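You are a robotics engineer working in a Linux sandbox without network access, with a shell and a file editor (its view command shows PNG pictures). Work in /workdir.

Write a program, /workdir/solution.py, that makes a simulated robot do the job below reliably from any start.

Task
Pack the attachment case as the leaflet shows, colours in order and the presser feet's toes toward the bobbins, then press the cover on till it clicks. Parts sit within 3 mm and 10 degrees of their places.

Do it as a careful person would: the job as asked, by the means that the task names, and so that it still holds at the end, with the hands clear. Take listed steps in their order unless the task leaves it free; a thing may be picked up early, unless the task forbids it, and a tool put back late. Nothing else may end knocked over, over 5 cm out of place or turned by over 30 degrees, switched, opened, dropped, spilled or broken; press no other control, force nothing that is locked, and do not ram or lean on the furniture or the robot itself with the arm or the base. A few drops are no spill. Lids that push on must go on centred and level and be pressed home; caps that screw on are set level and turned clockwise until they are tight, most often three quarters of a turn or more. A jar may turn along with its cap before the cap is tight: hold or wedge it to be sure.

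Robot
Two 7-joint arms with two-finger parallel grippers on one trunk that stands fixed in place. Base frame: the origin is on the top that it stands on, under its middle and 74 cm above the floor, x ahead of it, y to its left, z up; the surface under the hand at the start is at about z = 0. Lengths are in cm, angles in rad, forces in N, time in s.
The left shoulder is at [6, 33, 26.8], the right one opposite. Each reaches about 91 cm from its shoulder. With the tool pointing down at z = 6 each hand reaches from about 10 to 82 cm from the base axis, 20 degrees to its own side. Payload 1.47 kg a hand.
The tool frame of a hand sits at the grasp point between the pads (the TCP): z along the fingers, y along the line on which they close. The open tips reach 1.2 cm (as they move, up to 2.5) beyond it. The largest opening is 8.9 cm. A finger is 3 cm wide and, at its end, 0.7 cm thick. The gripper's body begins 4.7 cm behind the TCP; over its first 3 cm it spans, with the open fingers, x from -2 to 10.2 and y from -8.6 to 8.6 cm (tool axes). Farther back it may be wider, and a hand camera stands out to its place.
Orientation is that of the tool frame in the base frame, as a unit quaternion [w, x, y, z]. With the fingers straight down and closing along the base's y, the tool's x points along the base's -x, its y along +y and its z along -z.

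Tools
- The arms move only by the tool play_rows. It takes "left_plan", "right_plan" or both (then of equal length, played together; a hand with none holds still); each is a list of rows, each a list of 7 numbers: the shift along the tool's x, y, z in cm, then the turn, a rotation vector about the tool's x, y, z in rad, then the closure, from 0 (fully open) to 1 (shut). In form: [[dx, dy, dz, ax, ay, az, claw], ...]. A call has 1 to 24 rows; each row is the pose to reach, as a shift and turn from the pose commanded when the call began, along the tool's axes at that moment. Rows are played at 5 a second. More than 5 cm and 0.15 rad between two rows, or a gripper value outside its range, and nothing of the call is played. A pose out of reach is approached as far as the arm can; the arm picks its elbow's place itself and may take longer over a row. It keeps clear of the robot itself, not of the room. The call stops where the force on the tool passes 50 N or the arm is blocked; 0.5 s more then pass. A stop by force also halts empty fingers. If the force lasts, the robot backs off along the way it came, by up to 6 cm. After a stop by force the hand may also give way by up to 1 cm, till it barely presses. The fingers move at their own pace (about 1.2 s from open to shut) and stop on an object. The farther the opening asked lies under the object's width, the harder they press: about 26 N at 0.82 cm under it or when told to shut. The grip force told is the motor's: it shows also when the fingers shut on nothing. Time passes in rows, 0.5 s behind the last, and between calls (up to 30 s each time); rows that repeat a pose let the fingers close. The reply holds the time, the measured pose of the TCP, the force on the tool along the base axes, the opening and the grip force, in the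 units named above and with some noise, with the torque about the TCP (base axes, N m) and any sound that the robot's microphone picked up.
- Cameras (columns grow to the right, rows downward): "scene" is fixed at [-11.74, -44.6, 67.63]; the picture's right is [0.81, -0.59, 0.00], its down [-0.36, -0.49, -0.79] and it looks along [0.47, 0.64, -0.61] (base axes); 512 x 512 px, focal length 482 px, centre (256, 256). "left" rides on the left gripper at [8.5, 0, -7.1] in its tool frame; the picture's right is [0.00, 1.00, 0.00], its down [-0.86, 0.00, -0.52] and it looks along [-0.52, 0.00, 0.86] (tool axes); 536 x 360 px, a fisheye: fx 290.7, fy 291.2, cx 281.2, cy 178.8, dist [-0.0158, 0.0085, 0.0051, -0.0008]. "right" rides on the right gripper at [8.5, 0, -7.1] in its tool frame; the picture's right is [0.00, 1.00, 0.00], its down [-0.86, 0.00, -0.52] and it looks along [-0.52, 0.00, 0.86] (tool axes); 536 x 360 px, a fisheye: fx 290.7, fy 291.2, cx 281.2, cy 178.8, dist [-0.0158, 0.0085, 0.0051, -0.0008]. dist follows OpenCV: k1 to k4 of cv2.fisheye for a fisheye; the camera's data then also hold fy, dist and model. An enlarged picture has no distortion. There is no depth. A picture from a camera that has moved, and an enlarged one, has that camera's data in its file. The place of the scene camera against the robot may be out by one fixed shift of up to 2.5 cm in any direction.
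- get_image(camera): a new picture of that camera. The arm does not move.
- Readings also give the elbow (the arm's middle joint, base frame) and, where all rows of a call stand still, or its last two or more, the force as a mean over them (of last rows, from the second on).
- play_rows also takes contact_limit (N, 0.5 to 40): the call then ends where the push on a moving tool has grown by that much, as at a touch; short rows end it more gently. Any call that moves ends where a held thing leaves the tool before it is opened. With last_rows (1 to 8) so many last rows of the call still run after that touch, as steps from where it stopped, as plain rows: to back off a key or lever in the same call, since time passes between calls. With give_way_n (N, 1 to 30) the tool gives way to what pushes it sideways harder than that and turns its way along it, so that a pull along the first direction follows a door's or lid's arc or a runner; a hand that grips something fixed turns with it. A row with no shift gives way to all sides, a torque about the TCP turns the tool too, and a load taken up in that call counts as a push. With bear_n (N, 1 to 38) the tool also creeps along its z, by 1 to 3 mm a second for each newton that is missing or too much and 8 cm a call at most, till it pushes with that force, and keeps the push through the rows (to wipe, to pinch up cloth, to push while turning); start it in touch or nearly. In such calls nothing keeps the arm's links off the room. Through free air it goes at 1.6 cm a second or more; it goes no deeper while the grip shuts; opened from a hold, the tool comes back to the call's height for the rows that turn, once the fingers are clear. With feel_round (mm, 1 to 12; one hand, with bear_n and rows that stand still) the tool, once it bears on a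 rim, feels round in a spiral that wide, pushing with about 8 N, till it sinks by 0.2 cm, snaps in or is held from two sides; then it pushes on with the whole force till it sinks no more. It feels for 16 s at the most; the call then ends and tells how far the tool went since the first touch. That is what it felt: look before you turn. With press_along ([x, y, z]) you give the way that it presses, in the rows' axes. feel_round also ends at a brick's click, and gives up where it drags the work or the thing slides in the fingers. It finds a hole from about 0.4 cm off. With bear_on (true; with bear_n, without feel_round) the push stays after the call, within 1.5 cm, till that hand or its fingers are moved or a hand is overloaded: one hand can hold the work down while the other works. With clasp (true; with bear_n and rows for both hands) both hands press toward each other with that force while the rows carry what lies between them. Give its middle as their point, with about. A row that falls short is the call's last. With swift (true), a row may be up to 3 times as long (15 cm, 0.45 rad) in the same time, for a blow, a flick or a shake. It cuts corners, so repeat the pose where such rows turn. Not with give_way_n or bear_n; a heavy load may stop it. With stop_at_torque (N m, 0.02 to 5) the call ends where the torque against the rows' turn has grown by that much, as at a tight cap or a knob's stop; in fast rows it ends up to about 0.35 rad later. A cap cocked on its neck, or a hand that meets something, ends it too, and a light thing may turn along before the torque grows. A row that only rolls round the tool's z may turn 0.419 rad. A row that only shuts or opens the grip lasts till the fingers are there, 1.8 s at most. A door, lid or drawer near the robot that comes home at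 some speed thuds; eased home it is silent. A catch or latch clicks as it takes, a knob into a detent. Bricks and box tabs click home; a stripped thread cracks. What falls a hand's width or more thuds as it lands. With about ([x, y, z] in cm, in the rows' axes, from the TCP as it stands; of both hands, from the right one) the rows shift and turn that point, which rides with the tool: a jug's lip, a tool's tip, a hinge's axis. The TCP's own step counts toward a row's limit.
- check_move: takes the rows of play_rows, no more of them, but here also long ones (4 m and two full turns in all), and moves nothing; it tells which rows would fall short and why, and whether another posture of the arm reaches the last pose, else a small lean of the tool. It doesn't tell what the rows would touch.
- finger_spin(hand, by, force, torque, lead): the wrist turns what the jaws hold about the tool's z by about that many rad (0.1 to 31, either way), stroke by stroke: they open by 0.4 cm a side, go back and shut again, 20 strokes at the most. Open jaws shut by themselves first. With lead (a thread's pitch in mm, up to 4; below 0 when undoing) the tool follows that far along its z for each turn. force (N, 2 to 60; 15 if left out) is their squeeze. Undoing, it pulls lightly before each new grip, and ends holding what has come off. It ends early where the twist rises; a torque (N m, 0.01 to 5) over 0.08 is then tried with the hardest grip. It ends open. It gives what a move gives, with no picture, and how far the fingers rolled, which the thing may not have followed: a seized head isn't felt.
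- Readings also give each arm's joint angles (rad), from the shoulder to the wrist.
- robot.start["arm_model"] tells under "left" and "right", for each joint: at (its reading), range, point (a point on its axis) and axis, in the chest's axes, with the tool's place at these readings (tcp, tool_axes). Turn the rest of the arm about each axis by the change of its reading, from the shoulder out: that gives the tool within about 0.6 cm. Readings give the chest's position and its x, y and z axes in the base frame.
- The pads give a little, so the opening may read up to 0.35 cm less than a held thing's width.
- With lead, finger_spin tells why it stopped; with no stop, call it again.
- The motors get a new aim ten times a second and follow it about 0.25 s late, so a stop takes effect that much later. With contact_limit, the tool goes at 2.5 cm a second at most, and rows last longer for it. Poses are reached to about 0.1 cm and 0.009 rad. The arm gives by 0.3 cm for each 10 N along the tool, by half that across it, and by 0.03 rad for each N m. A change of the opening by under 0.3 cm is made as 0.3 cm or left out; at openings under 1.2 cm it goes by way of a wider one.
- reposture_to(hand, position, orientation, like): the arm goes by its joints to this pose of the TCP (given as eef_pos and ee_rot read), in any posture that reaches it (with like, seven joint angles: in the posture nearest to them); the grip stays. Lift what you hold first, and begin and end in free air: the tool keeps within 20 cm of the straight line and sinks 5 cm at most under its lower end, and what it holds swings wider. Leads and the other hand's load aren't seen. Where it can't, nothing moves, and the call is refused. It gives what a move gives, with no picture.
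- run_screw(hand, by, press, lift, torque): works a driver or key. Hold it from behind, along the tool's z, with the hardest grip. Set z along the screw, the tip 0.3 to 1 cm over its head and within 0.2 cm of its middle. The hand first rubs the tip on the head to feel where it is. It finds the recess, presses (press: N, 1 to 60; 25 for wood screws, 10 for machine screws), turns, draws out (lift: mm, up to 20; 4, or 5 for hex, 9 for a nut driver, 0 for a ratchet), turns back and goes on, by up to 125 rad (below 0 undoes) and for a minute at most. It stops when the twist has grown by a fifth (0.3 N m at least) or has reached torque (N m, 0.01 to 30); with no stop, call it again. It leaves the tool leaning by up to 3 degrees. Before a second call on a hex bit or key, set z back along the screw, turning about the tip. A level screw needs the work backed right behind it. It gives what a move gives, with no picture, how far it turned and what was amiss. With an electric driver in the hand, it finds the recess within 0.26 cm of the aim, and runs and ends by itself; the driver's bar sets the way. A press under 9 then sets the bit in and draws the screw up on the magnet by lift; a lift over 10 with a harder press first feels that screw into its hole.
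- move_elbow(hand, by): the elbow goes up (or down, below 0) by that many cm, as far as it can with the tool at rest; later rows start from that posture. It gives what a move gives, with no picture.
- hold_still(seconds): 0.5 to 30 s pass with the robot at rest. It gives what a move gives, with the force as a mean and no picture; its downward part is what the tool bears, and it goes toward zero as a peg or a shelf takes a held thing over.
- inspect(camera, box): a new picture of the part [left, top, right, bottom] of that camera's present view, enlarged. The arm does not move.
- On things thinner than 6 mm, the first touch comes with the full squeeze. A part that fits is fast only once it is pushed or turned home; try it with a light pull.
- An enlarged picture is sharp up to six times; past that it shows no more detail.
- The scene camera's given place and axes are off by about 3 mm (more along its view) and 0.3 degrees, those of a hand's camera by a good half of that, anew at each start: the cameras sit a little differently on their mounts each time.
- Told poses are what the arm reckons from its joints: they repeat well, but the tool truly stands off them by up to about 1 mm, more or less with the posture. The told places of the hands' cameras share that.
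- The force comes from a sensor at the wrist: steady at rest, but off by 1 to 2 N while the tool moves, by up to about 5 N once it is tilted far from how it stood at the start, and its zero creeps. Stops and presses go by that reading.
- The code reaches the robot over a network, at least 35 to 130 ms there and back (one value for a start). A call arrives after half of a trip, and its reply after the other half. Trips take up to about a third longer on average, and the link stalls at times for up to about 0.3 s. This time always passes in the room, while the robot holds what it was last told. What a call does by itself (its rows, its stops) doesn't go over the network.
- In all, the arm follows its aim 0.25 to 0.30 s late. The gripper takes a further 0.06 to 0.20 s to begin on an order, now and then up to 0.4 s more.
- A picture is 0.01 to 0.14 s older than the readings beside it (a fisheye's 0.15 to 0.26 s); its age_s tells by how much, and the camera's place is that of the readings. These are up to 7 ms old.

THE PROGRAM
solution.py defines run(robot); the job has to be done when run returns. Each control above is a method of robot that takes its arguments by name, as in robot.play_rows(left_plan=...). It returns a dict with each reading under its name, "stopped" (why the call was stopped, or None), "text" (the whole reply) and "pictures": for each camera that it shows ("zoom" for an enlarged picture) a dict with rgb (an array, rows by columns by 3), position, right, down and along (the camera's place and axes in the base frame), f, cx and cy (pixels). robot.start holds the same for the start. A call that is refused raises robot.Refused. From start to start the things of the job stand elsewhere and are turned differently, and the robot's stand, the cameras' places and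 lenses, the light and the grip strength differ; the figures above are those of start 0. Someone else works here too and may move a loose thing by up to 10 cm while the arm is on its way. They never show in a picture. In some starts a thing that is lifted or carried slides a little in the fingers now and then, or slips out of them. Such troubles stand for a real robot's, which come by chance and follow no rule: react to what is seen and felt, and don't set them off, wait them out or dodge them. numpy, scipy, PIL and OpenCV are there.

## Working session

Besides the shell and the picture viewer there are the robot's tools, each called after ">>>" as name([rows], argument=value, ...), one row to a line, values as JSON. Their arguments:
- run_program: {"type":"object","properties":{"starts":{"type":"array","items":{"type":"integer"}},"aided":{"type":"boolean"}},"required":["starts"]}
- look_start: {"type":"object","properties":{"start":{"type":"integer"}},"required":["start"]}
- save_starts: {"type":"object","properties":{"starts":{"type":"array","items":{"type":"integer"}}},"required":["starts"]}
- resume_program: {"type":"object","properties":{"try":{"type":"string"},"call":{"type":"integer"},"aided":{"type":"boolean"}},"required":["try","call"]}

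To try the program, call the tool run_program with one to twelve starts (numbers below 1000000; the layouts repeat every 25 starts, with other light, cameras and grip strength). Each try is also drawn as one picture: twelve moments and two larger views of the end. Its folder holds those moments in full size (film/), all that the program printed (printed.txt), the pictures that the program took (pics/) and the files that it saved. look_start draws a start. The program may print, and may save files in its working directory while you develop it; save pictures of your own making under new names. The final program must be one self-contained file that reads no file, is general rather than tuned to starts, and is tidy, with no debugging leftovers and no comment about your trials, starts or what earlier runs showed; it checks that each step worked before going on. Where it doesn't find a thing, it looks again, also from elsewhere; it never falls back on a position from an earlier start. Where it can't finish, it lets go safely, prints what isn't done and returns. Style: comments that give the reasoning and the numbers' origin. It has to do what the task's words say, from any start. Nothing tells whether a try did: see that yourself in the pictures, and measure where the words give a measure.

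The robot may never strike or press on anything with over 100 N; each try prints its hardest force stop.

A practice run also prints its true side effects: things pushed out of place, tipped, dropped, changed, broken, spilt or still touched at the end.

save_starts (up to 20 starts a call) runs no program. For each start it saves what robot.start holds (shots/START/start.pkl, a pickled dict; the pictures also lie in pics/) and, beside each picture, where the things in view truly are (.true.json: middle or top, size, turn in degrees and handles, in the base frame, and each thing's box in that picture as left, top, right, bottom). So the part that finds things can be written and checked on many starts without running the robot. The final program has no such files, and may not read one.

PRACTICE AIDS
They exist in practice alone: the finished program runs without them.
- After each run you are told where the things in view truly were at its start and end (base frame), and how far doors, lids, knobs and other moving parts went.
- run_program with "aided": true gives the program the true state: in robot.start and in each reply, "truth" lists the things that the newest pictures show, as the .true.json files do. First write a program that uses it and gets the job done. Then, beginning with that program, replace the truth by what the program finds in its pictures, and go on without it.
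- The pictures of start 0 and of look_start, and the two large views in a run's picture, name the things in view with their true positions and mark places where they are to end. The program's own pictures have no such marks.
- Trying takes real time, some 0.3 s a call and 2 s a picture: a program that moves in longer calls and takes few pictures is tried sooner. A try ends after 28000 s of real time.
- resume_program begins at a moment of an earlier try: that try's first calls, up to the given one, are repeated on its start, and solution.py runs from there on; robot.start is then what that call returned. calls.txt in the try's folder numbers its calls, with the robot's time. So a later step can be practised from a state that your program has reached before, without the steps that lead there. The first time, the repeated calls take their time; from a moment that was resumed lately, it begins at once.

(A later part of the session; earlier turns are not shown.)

View /workdir/runs/020_start14/film.png

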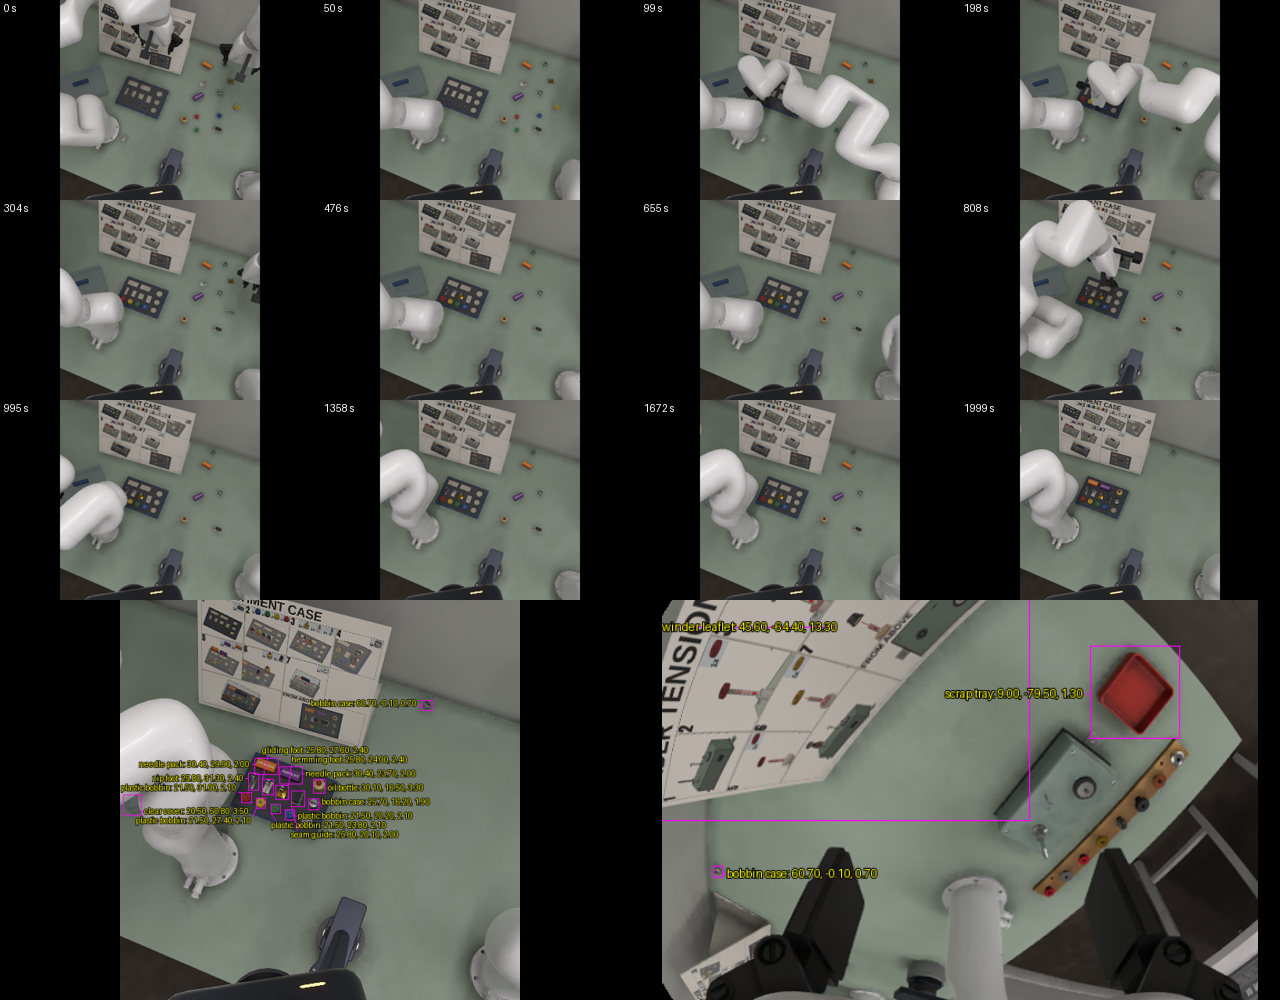

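```bash
cd /workdir && ls && wc -l src/*.py && ls runs | tail -20 && ls runs/020_start21 | head -30
```

```text
build.py
dev.py
ed.py
ex
kin_test.py
lib.py
m_case.py
m_case2.py
m_parts.py
m_parts2.py
maps.py
meas.py
meas2.py
mont.py
pics
runs
shots
sim.py
solution.py
src
src_old
start0
t_blob.py
t_cal.py
t_cal2.py
t_cls.py
t_fall.py
t_fing.py
t_hand.py
t_held.py
t_leaf.py
t_odd.py
t_off.py
t_seat.py
t_tumble.py
tmp.py
v
   263 src/a_geom.py
   166 src/b_view.py
   211 src/c_things.py
   231 src/d_arm.py
   267 src/e_room.py
   276 src/f_find.py
   305 src/g_scout.py
   240 src/h_plan.py
   278 src/i_job.py
    13 src/z_debug.py
  2250 total
013_start8
014_start0
015_start1
015_start2
015_start3
015_start4
016_start10
016_start13
016_start16
016_start18
016_start2
016_start5
017_start1
017_start2
018_start2
019_start2
020_start0
020_start14
020_start21
020_start4
calls.txt
film
film.png
log.txt
pics
printed.txt
solution.py
z.pkl
```

```bash
cd /workdir && cat src/a_geom.py src/b_view.py src/c_things.py
```

```text
from collections import namedtuple
from functools import cached_property, lru_cache
from itertools import islice, product

import cv2
import numpy as np
from scipy.ndimage import gaussian_filter1d, maximum_filter1d
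from scipy.optimize import least_squares
from scipy.spatial import ConvexHull
from scipy.spatial.transform import Rotation

PI = np.pi
EX, EY, EZ = np.eye(3)


# ----------------------------------------------------------------------------
# Poses: 4 x 4 matrices, lengths in cm
# ----------------------------------------------------------------------------

def pose(position=(0, 0, 0), turn=(0, 0, 0)):
    """A pose from a position and a rotation vector."""
    T = np.eye(4)
    T[:3, :3] = cv2.Rodrigues(np.asarray(turn, float))[0]
    T[:3, 3] = position
    return T


def upright(x, y, z, yaw=0.0):
    return pose((x, y, z), (0, 0, yaw))


def inverse(T):
    inv = np.eye(4)
    inv[:3, :3] = T[:3, :3].T
    inv[:3, 3] = -T[:3, :3].T @ T[:3, 3]
    return inv


def apply(T, points):
    return np.asarray(points, float) @ T[:3, :3].T + T[:3, 3]


def turn_of(T):
    return Rotation.from_matrix(T[:3, :3]).as_rotvec()


def yaw_of(T):
    return np.arctan2(T[1, 0] - T[0, 1], T[0, 0] + T[1, 1])


def lean_of(T):
    return np.arccos(np.clip(T[2, 2], -1, 1))


def shifted(T, by):
    """The same pose moved along the base axes."""
    return pose(by) @ T


def turned(T, point, turn):
    """The same pose turned about a point, by a rotation vector in the base axes."""
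    return pose(point, turn) @ pose(-point) @ T


def between(a, b, cm, rad=0.13):
    """Even steps from pose a (left out) to pose b; play_rows takes 0.15 rad a row at most."""
    shift, turn = b[:3, 3] - a[:3, 3], turn_of(inverse(a) @ b)
    n = int(max(norm(shift) / cm, norm(turn) / rad)) + 1
    return [shifted(a @ pose(turn=turn * k / n), shift * k / n) for k in range(1, n + 1)]


def wrap(angle):
    return (angle + PI) % (2 * PI) - PI


def norm(v):
    return np.linalg.norm(v, axis=-1)


def unit(v):
    return v / (norm(v)[..., None] + 1e-12)


def first(pair):
    """The key by which (score, thing) and (cost, thing) pairs are sorted."""
    return pair[0]


# ----------------------------------------------------------------------------
# Shapes: sampled edges for the camera, simple solids for hiding and clearance
# ----------------------------------------------------------------------------

# Weights of an edge as an outline and as a crease. A rounded crease is only a soft
# band with a wandering highlight; an inner corner can never be an outline.
SHARP, SOFT, OUTLINE, INNER = (1, 1), (1, 0.15), (1, 0), (0, 1)


class Shape:
    """A thing's edges and solids in its own frame (origin under its middle).

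    Each edge sample holds its point, its direction, the normals of the two
    faces that meet there, the radius it is rounded with, and two weights:
    for when it shows as an outline (one face in view) and as a crease (both).
    """

    def __init__(self, step):
        self.step = step
        self.edges = np.zeros((0, 15))
        self.solids = []

    def _add(self, point, along, face_a, face_b, radius, shows):
        n = len(point)
        columns = [np.broadcast_to(v, (n, 3)) for v in (point, along, face_a, face_b)]
        self.edges = np.vstack([self.edges, np.hstack(columns + [np.tile([radius, *shows], (n, 1))])])

    def line(self, a, b, face_a, face_b, radius=0.0, shows=SOFT):
        a, b = np.array(a, float), np.array(b, float)
        length = norm(b - a)
        # The ends are left out: corners are blunt and confuse the edge search.
        trim = min(radius + 0.4 * self.step, length / 2) / length
        t = np.linspace(trim, 1 - trim, max(2, round(length / self.step)))
        axis = a + t[:, None] * (b - a) - radius * (np.array(face_a) + face_b)
        self._add(axis, (b - a) / length, face_a, face_b, radius, shows)

    def rim(self, x, y, w, l, z, face, radius=0.0, hole=False, shows=SOFT):
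        """The four level edges of a rectangle whose level face looks along face."""
        for out, side, a, b in ((EX, EY, w, l), (EY, EX, l, w)):
            for sign in (-1, 1):
                middle = np.array([x, y, z]) + sign * out * a / 2
                wall = -sign * out if hole else sign * out
                self.line(middle - side * b / 2, middle + side * b / 2, wall, face, radius, shows)

    def posts(self, x, y, w, l, z0, z1, radius=0.0):
        for i in (-1, 1):
            for j in (-1, 1):
                corner = (x + i * w / 2, y + j * l / 2)
                self.line((*corner, z0), (*corner, z1), i * EX, j * EY, radius)

    def block(self, x, y, w, l, z0, z1, radius=0.0):
        """A box; one that starts above z = 0 stands on another and has no lower rim."""
        self.rim(x, y, w, l, z1, EZ, radius)
        if z0 == 0:
            self.rim(x, y, w, l, z0, -EZ, radius)
        self.posts(x, y, w, l, z0, z1, radius)
        self.box(x, y, w, l, z0, z1)

    def ring(self, x, y, r, z, face_a, face_b, shows=SHARP):
        """A level circle; its faces are given as (outward, upward)."""
        n = max(10, round(2 * PI * r / self.step))
        angle = np.arange(n) * 2 * PI / n
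        out = np.stack([np.cos(angle), np.sin(angle), 0 * angle], 1)
        faces = [unit(out * f[0] + EZ * f[1]) for f in (face_a, face_b)]
        self._add(out * r + (x, y, z), np.cross(EZ, out), *faces, 0.0, shows)

    def cone(self, x, y, r0, r1, z0, z1):
        self.solids.append(("cone", x, y, r0, r1, z0, z1))

    def box(self, x, y, w, l, z0, z1):
        self.solids.append(("box", x, y, w / 2, l / 2, z0, z1))

    def lathe(self, *profile):
        """A turned body from (radius, height, weights of that ring), bottom to top."""
        pairs = list(zip(profile, profile[1:]))
        faces = [(0, -1)] + [(b[1] - a[1], a[0] - b[0]) for a, b in pairs] + [(0, 1)]
        for i, (r, z, shows) in enumerate(profile):
            self.ring(0, 0, r, z, faces[i], faces[i + 1], shows)
        for a, b in pairs:
            self.cone(0, 0, a[0], b[0], a[1], b[1])

    def corners(self):
        """For each solid, points whose convex hull it is."""
        square = np.array([(-1, -1), (-1, 1), (1, 1), (1, -1)])
        circle = np.array([(np.cos(a), np.sin(a)) for a in np.arange(16) * PI / 8])
        for kind, x, y, a, b, z0, z1 in self.solids:
            ends = (square * (a, b),) * 2 if kind == "box" else (circle * a, circle * b)
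            yield np.vstack([np.c_[end + (x, y), np.full(len(end), z)] for end, z in zip(ends, (z0, z1))])

    @cached_property
    def hull(self):
        return np.vstack(list(self.corners()))

    @cached_property
    def bounds(self):
        return self.hull.min(0), self.hull.max(0)

    def lowest(self, T):
        return apply(T, self.hull)[:, 2].min()

    def skin(self, step):
        """Points about step apart on the solids' surfaces."""
        points = []
        for kind, x, y, a, b, z0, z1 in self.solids:
            spread = [np.linspace(-1, 1, int(size / step) + 2) for size in (2 * a, 2 * b, z1 - z0)]
            if kind == "box":
                grid = np.stack(np.meshgrid(*spread), -1).reshape(-1, 3)
                grid = grid[abs(grid).max(1) > 0.999] * (a, b, 1)
            else:
                angle, t = (v.ravel() for v in np.meshgrid(np.arange(0, 2 * PI, step / max(a, b)), spread[2]))
                r = a + (b - a) * (t + 1) / 2
                grid = np.c_[r * np.cos(angle), r * np.sin(angle), t]
            points.append(grid * (1, 1, (z1 - z0) / 2) + (x, y, (z0 + z1) / 2))
        return np.vstack(points)

    def distance(self, points):
        """Distance of points from the solids, below 0 inside."""
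        best = np.full(points.shape[:-1], np.inf)
        for kind, x, y, a, b, z0, z1 in self.solids:
            dx, dy, z = points[..., 0] - x, points[..., 1] - y, points[..., 2]
            gaps = [abs(z - (z0 + z1) / 2) - (z1 - z0) / 2]
            if kind == "box":
                gaps += [abs(dx) - a, abs(dy) - b]
            else:
                gaps.append(np.hypot(dx, dy) - a - (b - a) * np.clip((z - z0) / (z1 - z0), 0, 1))
            outside = np.sqrt(sum(np.maximum(g, 0) ** 2 for g in gaps))
            best = np.minimum(best, outside + np.minimum(np.maximum.reduce(gaps), 0))
        return best

    def outline(self, eye):
        """Points, directions and weights of all edges as seen from eye; hidden ones weigh 0."""
        point, along, face_a, face_b = (self.edges[:, i:i + 3] for i in (0, 3, 6, 9))
        radius, as_outline, as_crease = self.edges[:, 12:].T
        sight = unit(eye - point)
        front_a, front_b = (face_a * sight).sum(1) > 0, (face_b * sight).sum(1) > 0
        crease = front_a & front_b
        # A rounded outline lies where the sight grazes it.
        graze = unit(np.cross(along, sight))
        graze *= np.sign((graze * (face_a + face_b)).sum(1))[:, None]
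        point = point + radius[:, None] * np.where(crease[:, None], unit(face_a + face_b), graze)
        weight = crease * as_crease + (front_a ^ front_b) * as_outline
        # The solids have sharp corners, so sight lines start from just outside them.
        start = point + 0.6 * radius[:, None] * (face_a + face_b)
        for flank, way, shows in self._flanks(eye):
            point, start, along = np.vstack([point, flank]), np.vstack([start, flank]), np.vstack([along, way])
            weight = np.append(weight, np.full(len(flank), shows))
        return point, along, weight * ~self.blocks(start, eye, 0.012)

    def _flanks(self, eye):
        """The two straight outlines of each cone: where the sight is tangent to it."""
        for kind, x, y, r0, r1, z0, z1 in self.solids:
            if kind == "cone":
                t = np.linspace(0.1, 0.9, max(2, round((z1 - z0) / self.step)))[:, None]
                cosine = (r0 + (r1 - r0) * (eye[2] - z0) / (z1 - z0)) / (np.hypot(eye[0] - x, eye[1] - y) + 1e-9)
                for side in (-1, 1):
                    angle = np.arctan2(eye[1] - y, eye[0] - x) + side * np.arccos(np.clip(cosine, -1, 1))
                    out = np.array([np.cos(angle), np.sin(angle), 0])
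                    a, b = out * r0 + (x, y, z0), out * r1 + (x, y, z1)
                    yield a + t * (b - a), np.tile(unit(b - a), (len(t), 1)), float(abs(cosine) < 0.9)

    def blocks(self, points, eye, depth):
        """Whether the sight from each point to the eye runs deeper than depth through a solid."""
        ray = eye - points + 1e-9
        hit = np.zeros(len(points), bool)
        for kind, x, y, a, b, z0, z1 in self.solids:
            half = np.array([*((a, b) if kind == "box" else [max(a, b)] * 2), (z1 - z0) / 2]) - depth
            ends = (np.array([-half, half])[:, None] + (x, y, (z0 + z1) / 2) - points) / ray
            enter, leave = np.maximum(ends.min(0).max(1), 0), np.minimum(ends.max(0).min(1), 1)
            through = enter < leave
            if kind == "cone":
                p = points[:, None] + ray[:, None] * np.linspace(enter, leave, 9).T[..., None]
                radius = a + (b - a) * (p[..., 2] - z0) / (z1 - z0)
                through &= (np.hypot(p[..., 0] - x, p[..., 1] - y) < radius - depth).any(1)
            hit |= through
        return hit


# ----------------------------------------------------------------------------
# Pictures, and fitting a shape's edges to them
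# ----------------------------------------------------------------------------

FEW_EDGES = 30  # fewer samples than this, half a bobbin's rim, can fit by chance and count for less


class View:
    """A picture, its camera's pose, and the (shape, pose) pairs known to stand in the way."""

    def __init__(self, picture, camera, screens=()):
        self.data = picture
        self.image = picture["rgb"].astype(np.float32)
        self.smooth = cv2.GaussianBlur(self.image, (0, 0), 1.0)
        self.camera = camera
        self.screens = list(screens)
        self._lines = {}

    @property
    def eye(self):
        return self.camera[:3, 3]

    def pixels(self, points):
        """Array coordinates (column, row) of points; the told centre counts from a pixel's corner."""
        c = (np.asarray(points, float) - self.eye) @ self.camera[:3, :3]
        if self.data.get("model") == "fisheye":
            r = np.hypot(c[..., 0], c[..., 1]) + 1e-9
            angle = np.minimum(np.arctan2(r, c[..., 2]), 1.5)
            scale = angle * np.polyval([*self.data["dist"][::-1], 1], angle ** 2) / r
        else:
            scale = 1 / np.maximum(c[..., 2], 1e-3)
        focal = (self.data["f"], self.data.get("fy", self.data["f"]))
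        return c[..., :2] * scale[..., None] * focal + (self.data["cx"] - 0.5, self.data["cy"] - 0.5)

    def inside(self, uv, border=0):
        rows, columns = self.image.shape[:2]
        return ((uv >= border) & (uv <= (columns - 1 - border, rows - 1 - border))).all(-1)

    def sample(self, uv):
        uv = uv.astype(np.float32)
        return cv2.remap(self.image, uv[..., 0], uv[..., 1], cv2.INTER_LINEAR,
                         borderMode=cv2.BORDER_REPLICATE)

    def scale_at(self, point):
        """Pixels per cm at a point."""
        return self.data["f"] / norm(point - self.eye)

    def sees(self, points):
        """Which points are in the picture and, with 0.3 mm to spare, behind none of the screens."""
        seen = self.inside(self.pixels(points), 4)
        for shape, T in self.screens:
            back = inverse(T)
            seen &= ~shape.blocks(apply(back, points), apply(back, self.eye), -0.03)
        return seen

    def edges_of(self, shape, T):
        """A posed shape's visible edges: points, pixels, normals in the picture, weights."""
        point, along, weight = shape.outline(apply(inverse(T), self.eye))
        point, along, weight = apply(T, point[weight > 0]), along[weight > 0] @ T[:3, :3].T, weight[weight > 0]
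        seen = self.sees(point)
        point, along, uv = point[seen], along[seen], self.pixels(point[seen])
        run = self.pixels(point + 0.01 * along) - uv
        # An edge that is seen end-on is short in the picture, and counts as little.
        length = np.minimum(norm(run) / (0.01 * self.scale_at(point)), 1)
        return point, uv, unit(run)[:, ::-1] * (1, -1), weight[seen] * length

    def nearest_edges(self, uv, normal, reach):
        """Offset (px) along each normal to the likeliest edge, and its strength from 0 to 1."""
        t = np.arange(-int(2.5 * reach + 4), int(2.5 * reach + 4) + 1)
        lines = uv[:, None] + normal[:, None] * t[:, None]
        along = (normal[:, ::-1] * (-1, 1))[:, None]
        # Three parallel lines, 2 px apart, average the grain out.
        profile = sum(self.sample(lines + k * along) for k in (-2, 0, 2)) / 3
        slope = norm(gaussian_filter1d(profile, 1.0, axis=1, order=1))
        peak = (slope[:, 1:-1] >= slope[:, :-2]) & (slope[:, 1:-1] > slope[:, 2:])
        merit = peak * (edge_strength(slope) * slope ** 0.3)[:, 1:-1] * np.exp(-t[1:-1] ** 2 / (2 * reach ** 2))
        row, i = np.arange(len(uv)), merit.argmax(1) + 1
        left, top, right = slope[row, i - 1], slope[row, i], slope[row, i + 1]
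        offset = t[i] + np.clip(0.5 * (left - right) / np.minimum(left - 2 * top + right, -1e-6), -1, 1)
        return offset, edge_strength(top) * (merit.max(1) > 0)

    def line_field(self, blur):
        """Per pixel, the nearby edges' strength times exp(2i * their normal's angle).

        Doubling the angle makes light-to-dark equal dark-to-light (bare metal shows
        both), and lets clutter of all directions cancel.
        """
        blur = round(max(blur, 1.0), 1)
        if blur not in self._lines:
            gx, gy = (cv2.Sobel(self.smooth, cv2.CV_32F, i, 1 - i, scale=1 / 8) for i in (1, 0))
            doubled = ((gx + 1j * gy) ** 2).sum(2)
            slope = np.sqrt(abs(doubled))
            crest = slope / (cv2.dilate(slope, np.ones((3, 3))) + 1e-6)
            field = doubled / (abs(doubled) + 1e-6) * edge_strength(slope) * crest ** 4
            real, imag = (cv2.GaussianBlur(part.astype(np.float32), (0, 0), blur) for part in (field.real, field.imag))
            self._lines[blur] = (real + 1j * imag) * blur
        return self._lines[blur]


def edge_strength(slope):
    """Grain makes slopes of about 1 grey level a pixel, true edges 4 and more."""
    return slope ** 2 / (slope ** 2 + 3.0 ** 2)


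def support(shape, T, view):
    """The share of a posed shape's visible edges that the picture bears out."""
    point, uv, normal, weight = view.edges_of(shape, T)
    if not len(point):
        return 0.0
    # The shapes are true to about 0.15 mm, the edge finder to a pixel.
    slack = np.hypot(1.0, 0.015 * view.scale_at(T[:3, 3]))
    offset, strength = view.nearest_edges(uv, normal, slack)
    return (weight * strength * np.exp(-(offset / slack) ** 2 / 2)).sum() / max(weight.sum(), FEW_EDGES)


def fit(shape, start, views, spread, reach, frame=None):
    """The pose near start at which the shape's edges lie on those of the pictures.

    spread: how far (cm, rad) it may be off along and about the axes of frame.
    reach: how far (cm) edges are sought at first; this narrows to a pixel or two.
    """
    frame = start if frame is None else frame
    local, axes = inverse(frame) @ start, frame[:3, :3].T
    x, stiffness = np.zeros(6), 1 / np.array(spread, float) ** 2
    for wideness in [*np.linspace(1, 0, 7), 0]:
        T, A, b = frame @ pose(x[:3], x[3:]) @ local, np.diag(stiffness), -stiffness * x
        for view in views:
            point, uv, normal, weight = view.edges_of(shape, T)
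            if len(point) < 6:
                continue
            scale = view.scale_at(T[:3, 3])
            last = np.hypot(1.0, 0.012 * scale)
            pixels = last * max(reach * scale / last, 1) ** wideness
            offset, strength = view.nearest_edges(uv, normal, pixels)
            # Neighbouring samples err together, so each counts as no better than the reach.
            weight = weight * strength / (1 + (offset / (0.6 * pixels)) ** 2) / pixels ** 2
            moves = [*axes, *(np.cross(axis, point - apply(frame, x[:3])) for axis in axes)]
            J = np.stack([((view.pixels(point + 1e-4 * m) - uv) * normal).sum(1) / 1e-4 for m in moves], 1)
            A, b = A + J.T @ (weight[:, None] * J), b + J.T @ (weight * offset)
        x += np.linalg.solve(A, b)
    return frame @ pose(x[:3], x[3:]) @ local


def scan(shape, poses, view, span, step, directions=(EX, EY)):
    """Each pose slid by up to span along the directions to where it suits the picture best.

    Returns (score, pose) pairs, the best first. Over such short slides the
    outline keeps its look, so it is only shifted in the picture.
    """
    field = view.line_field(0.7 * step * view.scale_at(poses[0][:3, 3]))
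    steps = np.arange(-round(span / step), round(span / step) + 1) * step
    slides = np.stack(np.meshgrid(*[steps] * len(directions)), -1).reshape(-1, len(directions)) @ directions
    found = []
    for T in poses:
        point, uv, normal, weight = view.edges_of(shape, T)
        if len(point) < 6:
            found.append((0.0, T))
            continue
        middle = point.mean(0)
        at = np.rint(uv + (view.pixels(middle + slides) - view.pixels(middle))[:, None]).astype(int)
        lines = field[np.clip(at[..., 1], 0, field.shape[0] - 1), np.clip(at[..., 0], 0, field.shape[1] - 1)]
        score = (lines @ (weight * (normal[:, 0] - 1j * normal[:, 1]) ** 2)).real / max(weight.sum(), FEW_EDGES)
        found.append((score.max(), shifted(T, slides[score.argmax()])))
    return sorted(found, key=first, reverse=True)


# ----------------------------------------------------------------------------
# The things of the job. All sizes are measured from enlarged hand-camera views.
# ----------------------------------------------------------------------------

FOAM_TOP, POCKET_FLOOR, PEG_TOP, BASE_TOP = 1.57, 1.22, 2.5, 1.0
POCKET_PLAY = 0.06  # between a part and each wall of its pocket


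def bobbin_shape():
    shape = Shape(0.1)
    shape.lathe((1.043, 0, SHARP), (1.043, 0.9, SHARP))
    for z, face in ((0, -1), (0.9, 1)):
        shape.ring(0, 0, 0.31, z, (-1, 0), (0, face))
    return shape


def foot_shape(width, length):
    """A sole with a needle slot in its toe (toward -y) and a forked shank near its heel."""
    shape = Shape(0.1)
    y, slot, fork = length / 2 - 0.85, 0.105, 0.175
    shape.block(0, 0, width, length, 0, 0.4, 0.09)
    shape.rim(0, y, 0.8, 1.0, 2.4, EZ, 0.055)
    shape.posts(0, y, 0.8, 1.0, 0.4, 2.4, 0.055)
    shape.box(0, y, 0.8, 1.0, 0.4, 1.5)
    shape.rim(0, y, 0.8, 2 * fork, 1.5, EZ, shows=SHARP)
    for side in (-1, 1):
        shape.box(0, y + side * (0.5 + fork) / 2, 0.8, 0.5 - fork, 1.5, 2.4)
        shape.line((-0.4, y + side * fork, 2.4), (0.4, y + side * fork, 2.4), -side * EY, EZ, shows=SHARP)
        for other in (-1, 1):
            prong = (0.4 * other, y + side * fork)
            shape.line((*prong, 1.5), (*prong, 2.4), -side * EY, other * EX, shows=SHARP)
            z = 0.2 + 0.2 * other
            shape.line((side * slot, -length / 2, z), (side * slot, -0.21, z), -side * EX, other * EZ, shows=SHARP)
    return shape


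def bobbin_case_shape():
    shape = Shape(0.1)
    shape.lathe((1.15, 0.1, SHARP), (1.15, 1.06, OUTLINE), (0.95, 1.36, SHARP))
    shape.block(0, 0, 1.8, 0.5, 1.36, 1.48, 0.04)
    return shape


def pack_shape():
    shape = Shape(0.12)
    shape.block(0, 0, 4.8, 2.2, 0, 1.5, 0.07)
    return shape


def oil_shape():
    shape = Shape(0.12)
    shape.lathe((1.3, 0.1, SHARP), (1.3, 2.4, SHARP), (0.65, 3.0, INNER), (0.65, 3.6, OUTLINE), (0.2, 4.2, SHARP))
    return shape


def guide_shape():
    shape = Shape(0.1)
    shape.block(0, 0, 1.9, 3.4, 0, 0.57, 0.09)
    shape.block(0, 0, 1.2, 2.6, 0.57, 1.6, 0.11)
    shape.rim(0, 0, 1.2, 2.6, 0.57, EZ, shows=INNER)
    return shape


def cover_shape():
    """Of the clear shell only the top's rim shows well, and it hides nothing."""
    shape = Shape(0.5)
    shape.rim(0, 0, 20.16, 13.85, 5.2, EZ, shows=SHARP)
    shape.step = 0.15
    shape.block(0, 0, 6.9, 1.58, 5.2, 7.0, 0.29)
    shape.rim(0, 0, 6.9, 1.58, 5.22, -EZ, 0.29)
    return shape


def leaflet_shape():
    """An A3 card that leans back by 27 degrees, from the middle of its foot; its prop ends 19.3 cm behind."""
    shape = Shape(1.0)
    top, front = np.array([0, 13.5, 26.5]), unit(np.array([0, -26.5, 13.5]))
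    for end, out in ((0 * top, -unit(top)), (top, unit(top))):
        shape.line(end - 21 * EX, end + 21 * EX, front, out, shows=SHARP)
    for side in (-1, 1):
        shape.line(side * 21 * EX, top + side * 21 * EX, front, side * EX, shows=SHARP)
    return shape


def leaflet_body():
    """The leaflet as a stair of boxes, 0.3 cm too large for the error of its pose."""
    shape = Shape(1.0)
    for z in np.arange(0, 27, 1.5):
        front = z * 13.5 / 26.5 - 0.3
        shape.box(0, (front + 19.6) / 2, 42.6, 19.6 - front, z, z + 1.5)
    return shape


def case_shape(parts):
    """The case with the edges of those seats that are still empty."""
    shape = Shape(0.5)
    shape.block(0, 0, 21, 14.6, 0, BASE_TOP, 0.12)
    shape.rim(0, 0, 19.6, 13.2, FOAM_TOP, EZ, shows=OUTLINE)
    shape.step = 0.25
    for part in (part for part in parts if not part.packed):
        x, y, _ = part.seat[:3, 3]
        half = np.array(part.shape.solids[0][3:5]) + POCKET_PLAY
        if part.on_peg:
            shape.ring(x, y, 0.157, PEG_TOP, (1, 1), (0, 1))
            continue
        # A pale floor shows against the dark foam: up to the near rim, and to the foot of the far wall.
        for z, shows in ((FOAM_TOP, OUTLINE), (POCKET_FLOOR, INNER)):
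            if part.round:
                shape.ring(x, y, half[0], z, (-1, 0), (0, 1), shows)
            else:
                shape.rim(x, y, *2 * half, z, EZ, hole=True, shows=shows)
    return shape


class Part:
    """A thing of the job, and what is known of where it is: its pose T, or None.

    seat: its place in the case's frame (x to the robot's right, y away from it).
    alike: the turn about z after which it looks the same; 0 for any.
    holds: (direction in which the jaws may close, width there); 'None' is any direction.
    pinch: the point between the fingertips, in its own frame.
    hue: of its colour, in degrees; None for bare metal and black.
    shown: how far toward the camera it is held from the fingers' middle, lest they hide it.
    """

    def __init__(self, name, shape, seat, alike, holds, pinch, hue=None, shown=0.0):
        self.name, self.shape, self.body, self.seat = name, shape, shape, pose(seat)
        self.alike, self.holds, self.pinch, self.hue, self.shown = alike, holds, np.array(pinch, float), hue, shown
        self.round = any(direction is None for direction, _ in holds)
        self.on_peg = seat[2] == FOAM_TOP  # bobbins: they have no upside
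        self.lettered = name.endswith("pack")
        self.T, self.merit, self.packed = None, 0.0, False
        self.last_seen, self.steps, self.failed = None, 0, []

    @property
    def middle(self):
        return np.mean(self.body.bounds, 0)

    @property
    def place(self):
        return apply(self.T, self.middle)

    @property
    def standing(self):
        return lean_of(self.T) < 0.06

    def lose(self):
        self.last_seen = self.last_seen if self.T is None else self.place
        self.T, self.merit, self.packed = None, 0.0, False

    def aligned(self, T, like):
        """Of the poses that look the same as T, the one whose yaw is nearest to that of like."""
        turn = yaw_of(inverse(T) @ like)
        return T @ pose(turn=(self.alike * round(turn / self.alike) if self.alike else turn) * EZ)


def job_parts():
    """The parts in the leaflet's order, with the seats that it shows for them."""
    parts = []
    for i, (colour, hue) in enumerate((("red", 0), ("yellow", 50), ("green", 140), ("blue", 220))):
        parts.append(Part(colour + " bobbin", bobbin_shape(), (-7.5 + 3.6 * i, -4.5, FOAM_TOP), 0,
                          [(None, 2.1)], (0, 0, 0.2), hue))
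    for name, x, size, hue in (("zip", -7.7, (1.1, 3.6), None), ("gliding", -4.1, (1.6, 3.0), None),
                               ("hemming", -0.5, (2.2, 2.5), 42)):
        parts.append(Part(name + " foot", foot_shape(*size), (x, -0.2, POCKET_FLOOR), 2 * PI,
                          [(PI / 2, 1.0), (0, 0.8)], (0, size[1] / 2 - 0.85, 0.9), hue, 0.8))
    for y in (-4.3, -0.3):
        parts.append(Part("bobbin case", bobbin_case_shape(), (7.4, y, POCKET_FLOOR), PI,
                          [(None, 2.3)], (0, 0, 0.5)))
    for colour, x, hue in (("orange", -6.4, 25), ("purple", -0.2, 290)):
        parts.append(Part(colour + " needle pack", pack_shape(), (x, 4.4, POCKET_FLOOR), PI,
                          [(PI / 2, 2.2), (0, 4.8)], (0, 0, 0.55), hue))
    parts.append(Part("oil bottle", oil_shape(), (7.0, 4.0, POCKET_FLOOR), 0, [(None, 2.6)], (0, 0, 0.7), 50))
    parts.append(Part("seam guide", guide_shape(), (3.4, -0.2, POCKET_FLOOR), PI,
                      [(0, 1.2), (PI / 2, 2.6)], (0, 0, 0.75), None, 0.7))
    return parts


def job_cover():
    cover = Part("cover", cover_shape(), (0, 0, BASE_TOP), PI, [(PI / 2, 1.6), (0, 6.9)], (0, 0, 5.4), 220)
    cover.body = Shape(1)
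    cover.body.box(0, 0, 20.4, 14, 0, 5.2)
    cover.body.box(0, 0, 6.9, 1.6, 5.2, 7.0)
    return cover


def job_case(parts):
    case = Part("case", Shape(1), (0, 0, 0), 2 * PI, [], (0, 0, 0))
    case.body.box(0, 0, 21, 14.6, 0, BASE_TOP)
    case.body.box(0, 0, 19.6, 13.2, 0, FOAM_TOP)
    for part in parts:
        if part.on_peg:
            case.body.cone(*part.seat[:2, 3], 0.27, 0.27, FOAM_TOP, PEG_TOP)
    return case


def tip_reach(gap):
    """How far the fingertips reach beyond the TCP: they swing on 5.5 cm links, 1.24 when open."""
    return 1.24 + np.sqrt(5.5 ** 2 - (gap / 2 - 0.9) ** 2) - 4.204


def gripper_shape(gap):
    """Fingertips, fingers, knuckles, body and camera in the tool frame."""
    shape, tip = Shape(1), tip_reach(gap)
    for side in (-1, 1):
        for width, thick, z0, z1 in ((3, 0.75, tip - 1.25, tip), (3, 1.4, tip - 4, tip - 1.25), (3.4, 4.2, -4.7, tip - 4)):
            shape.box(0, side * (gap + thick) / 2, width, thick, z0, z1)
    shape.box(0, 0, 7, 10.4, -12, -4.7)
    return shape
```

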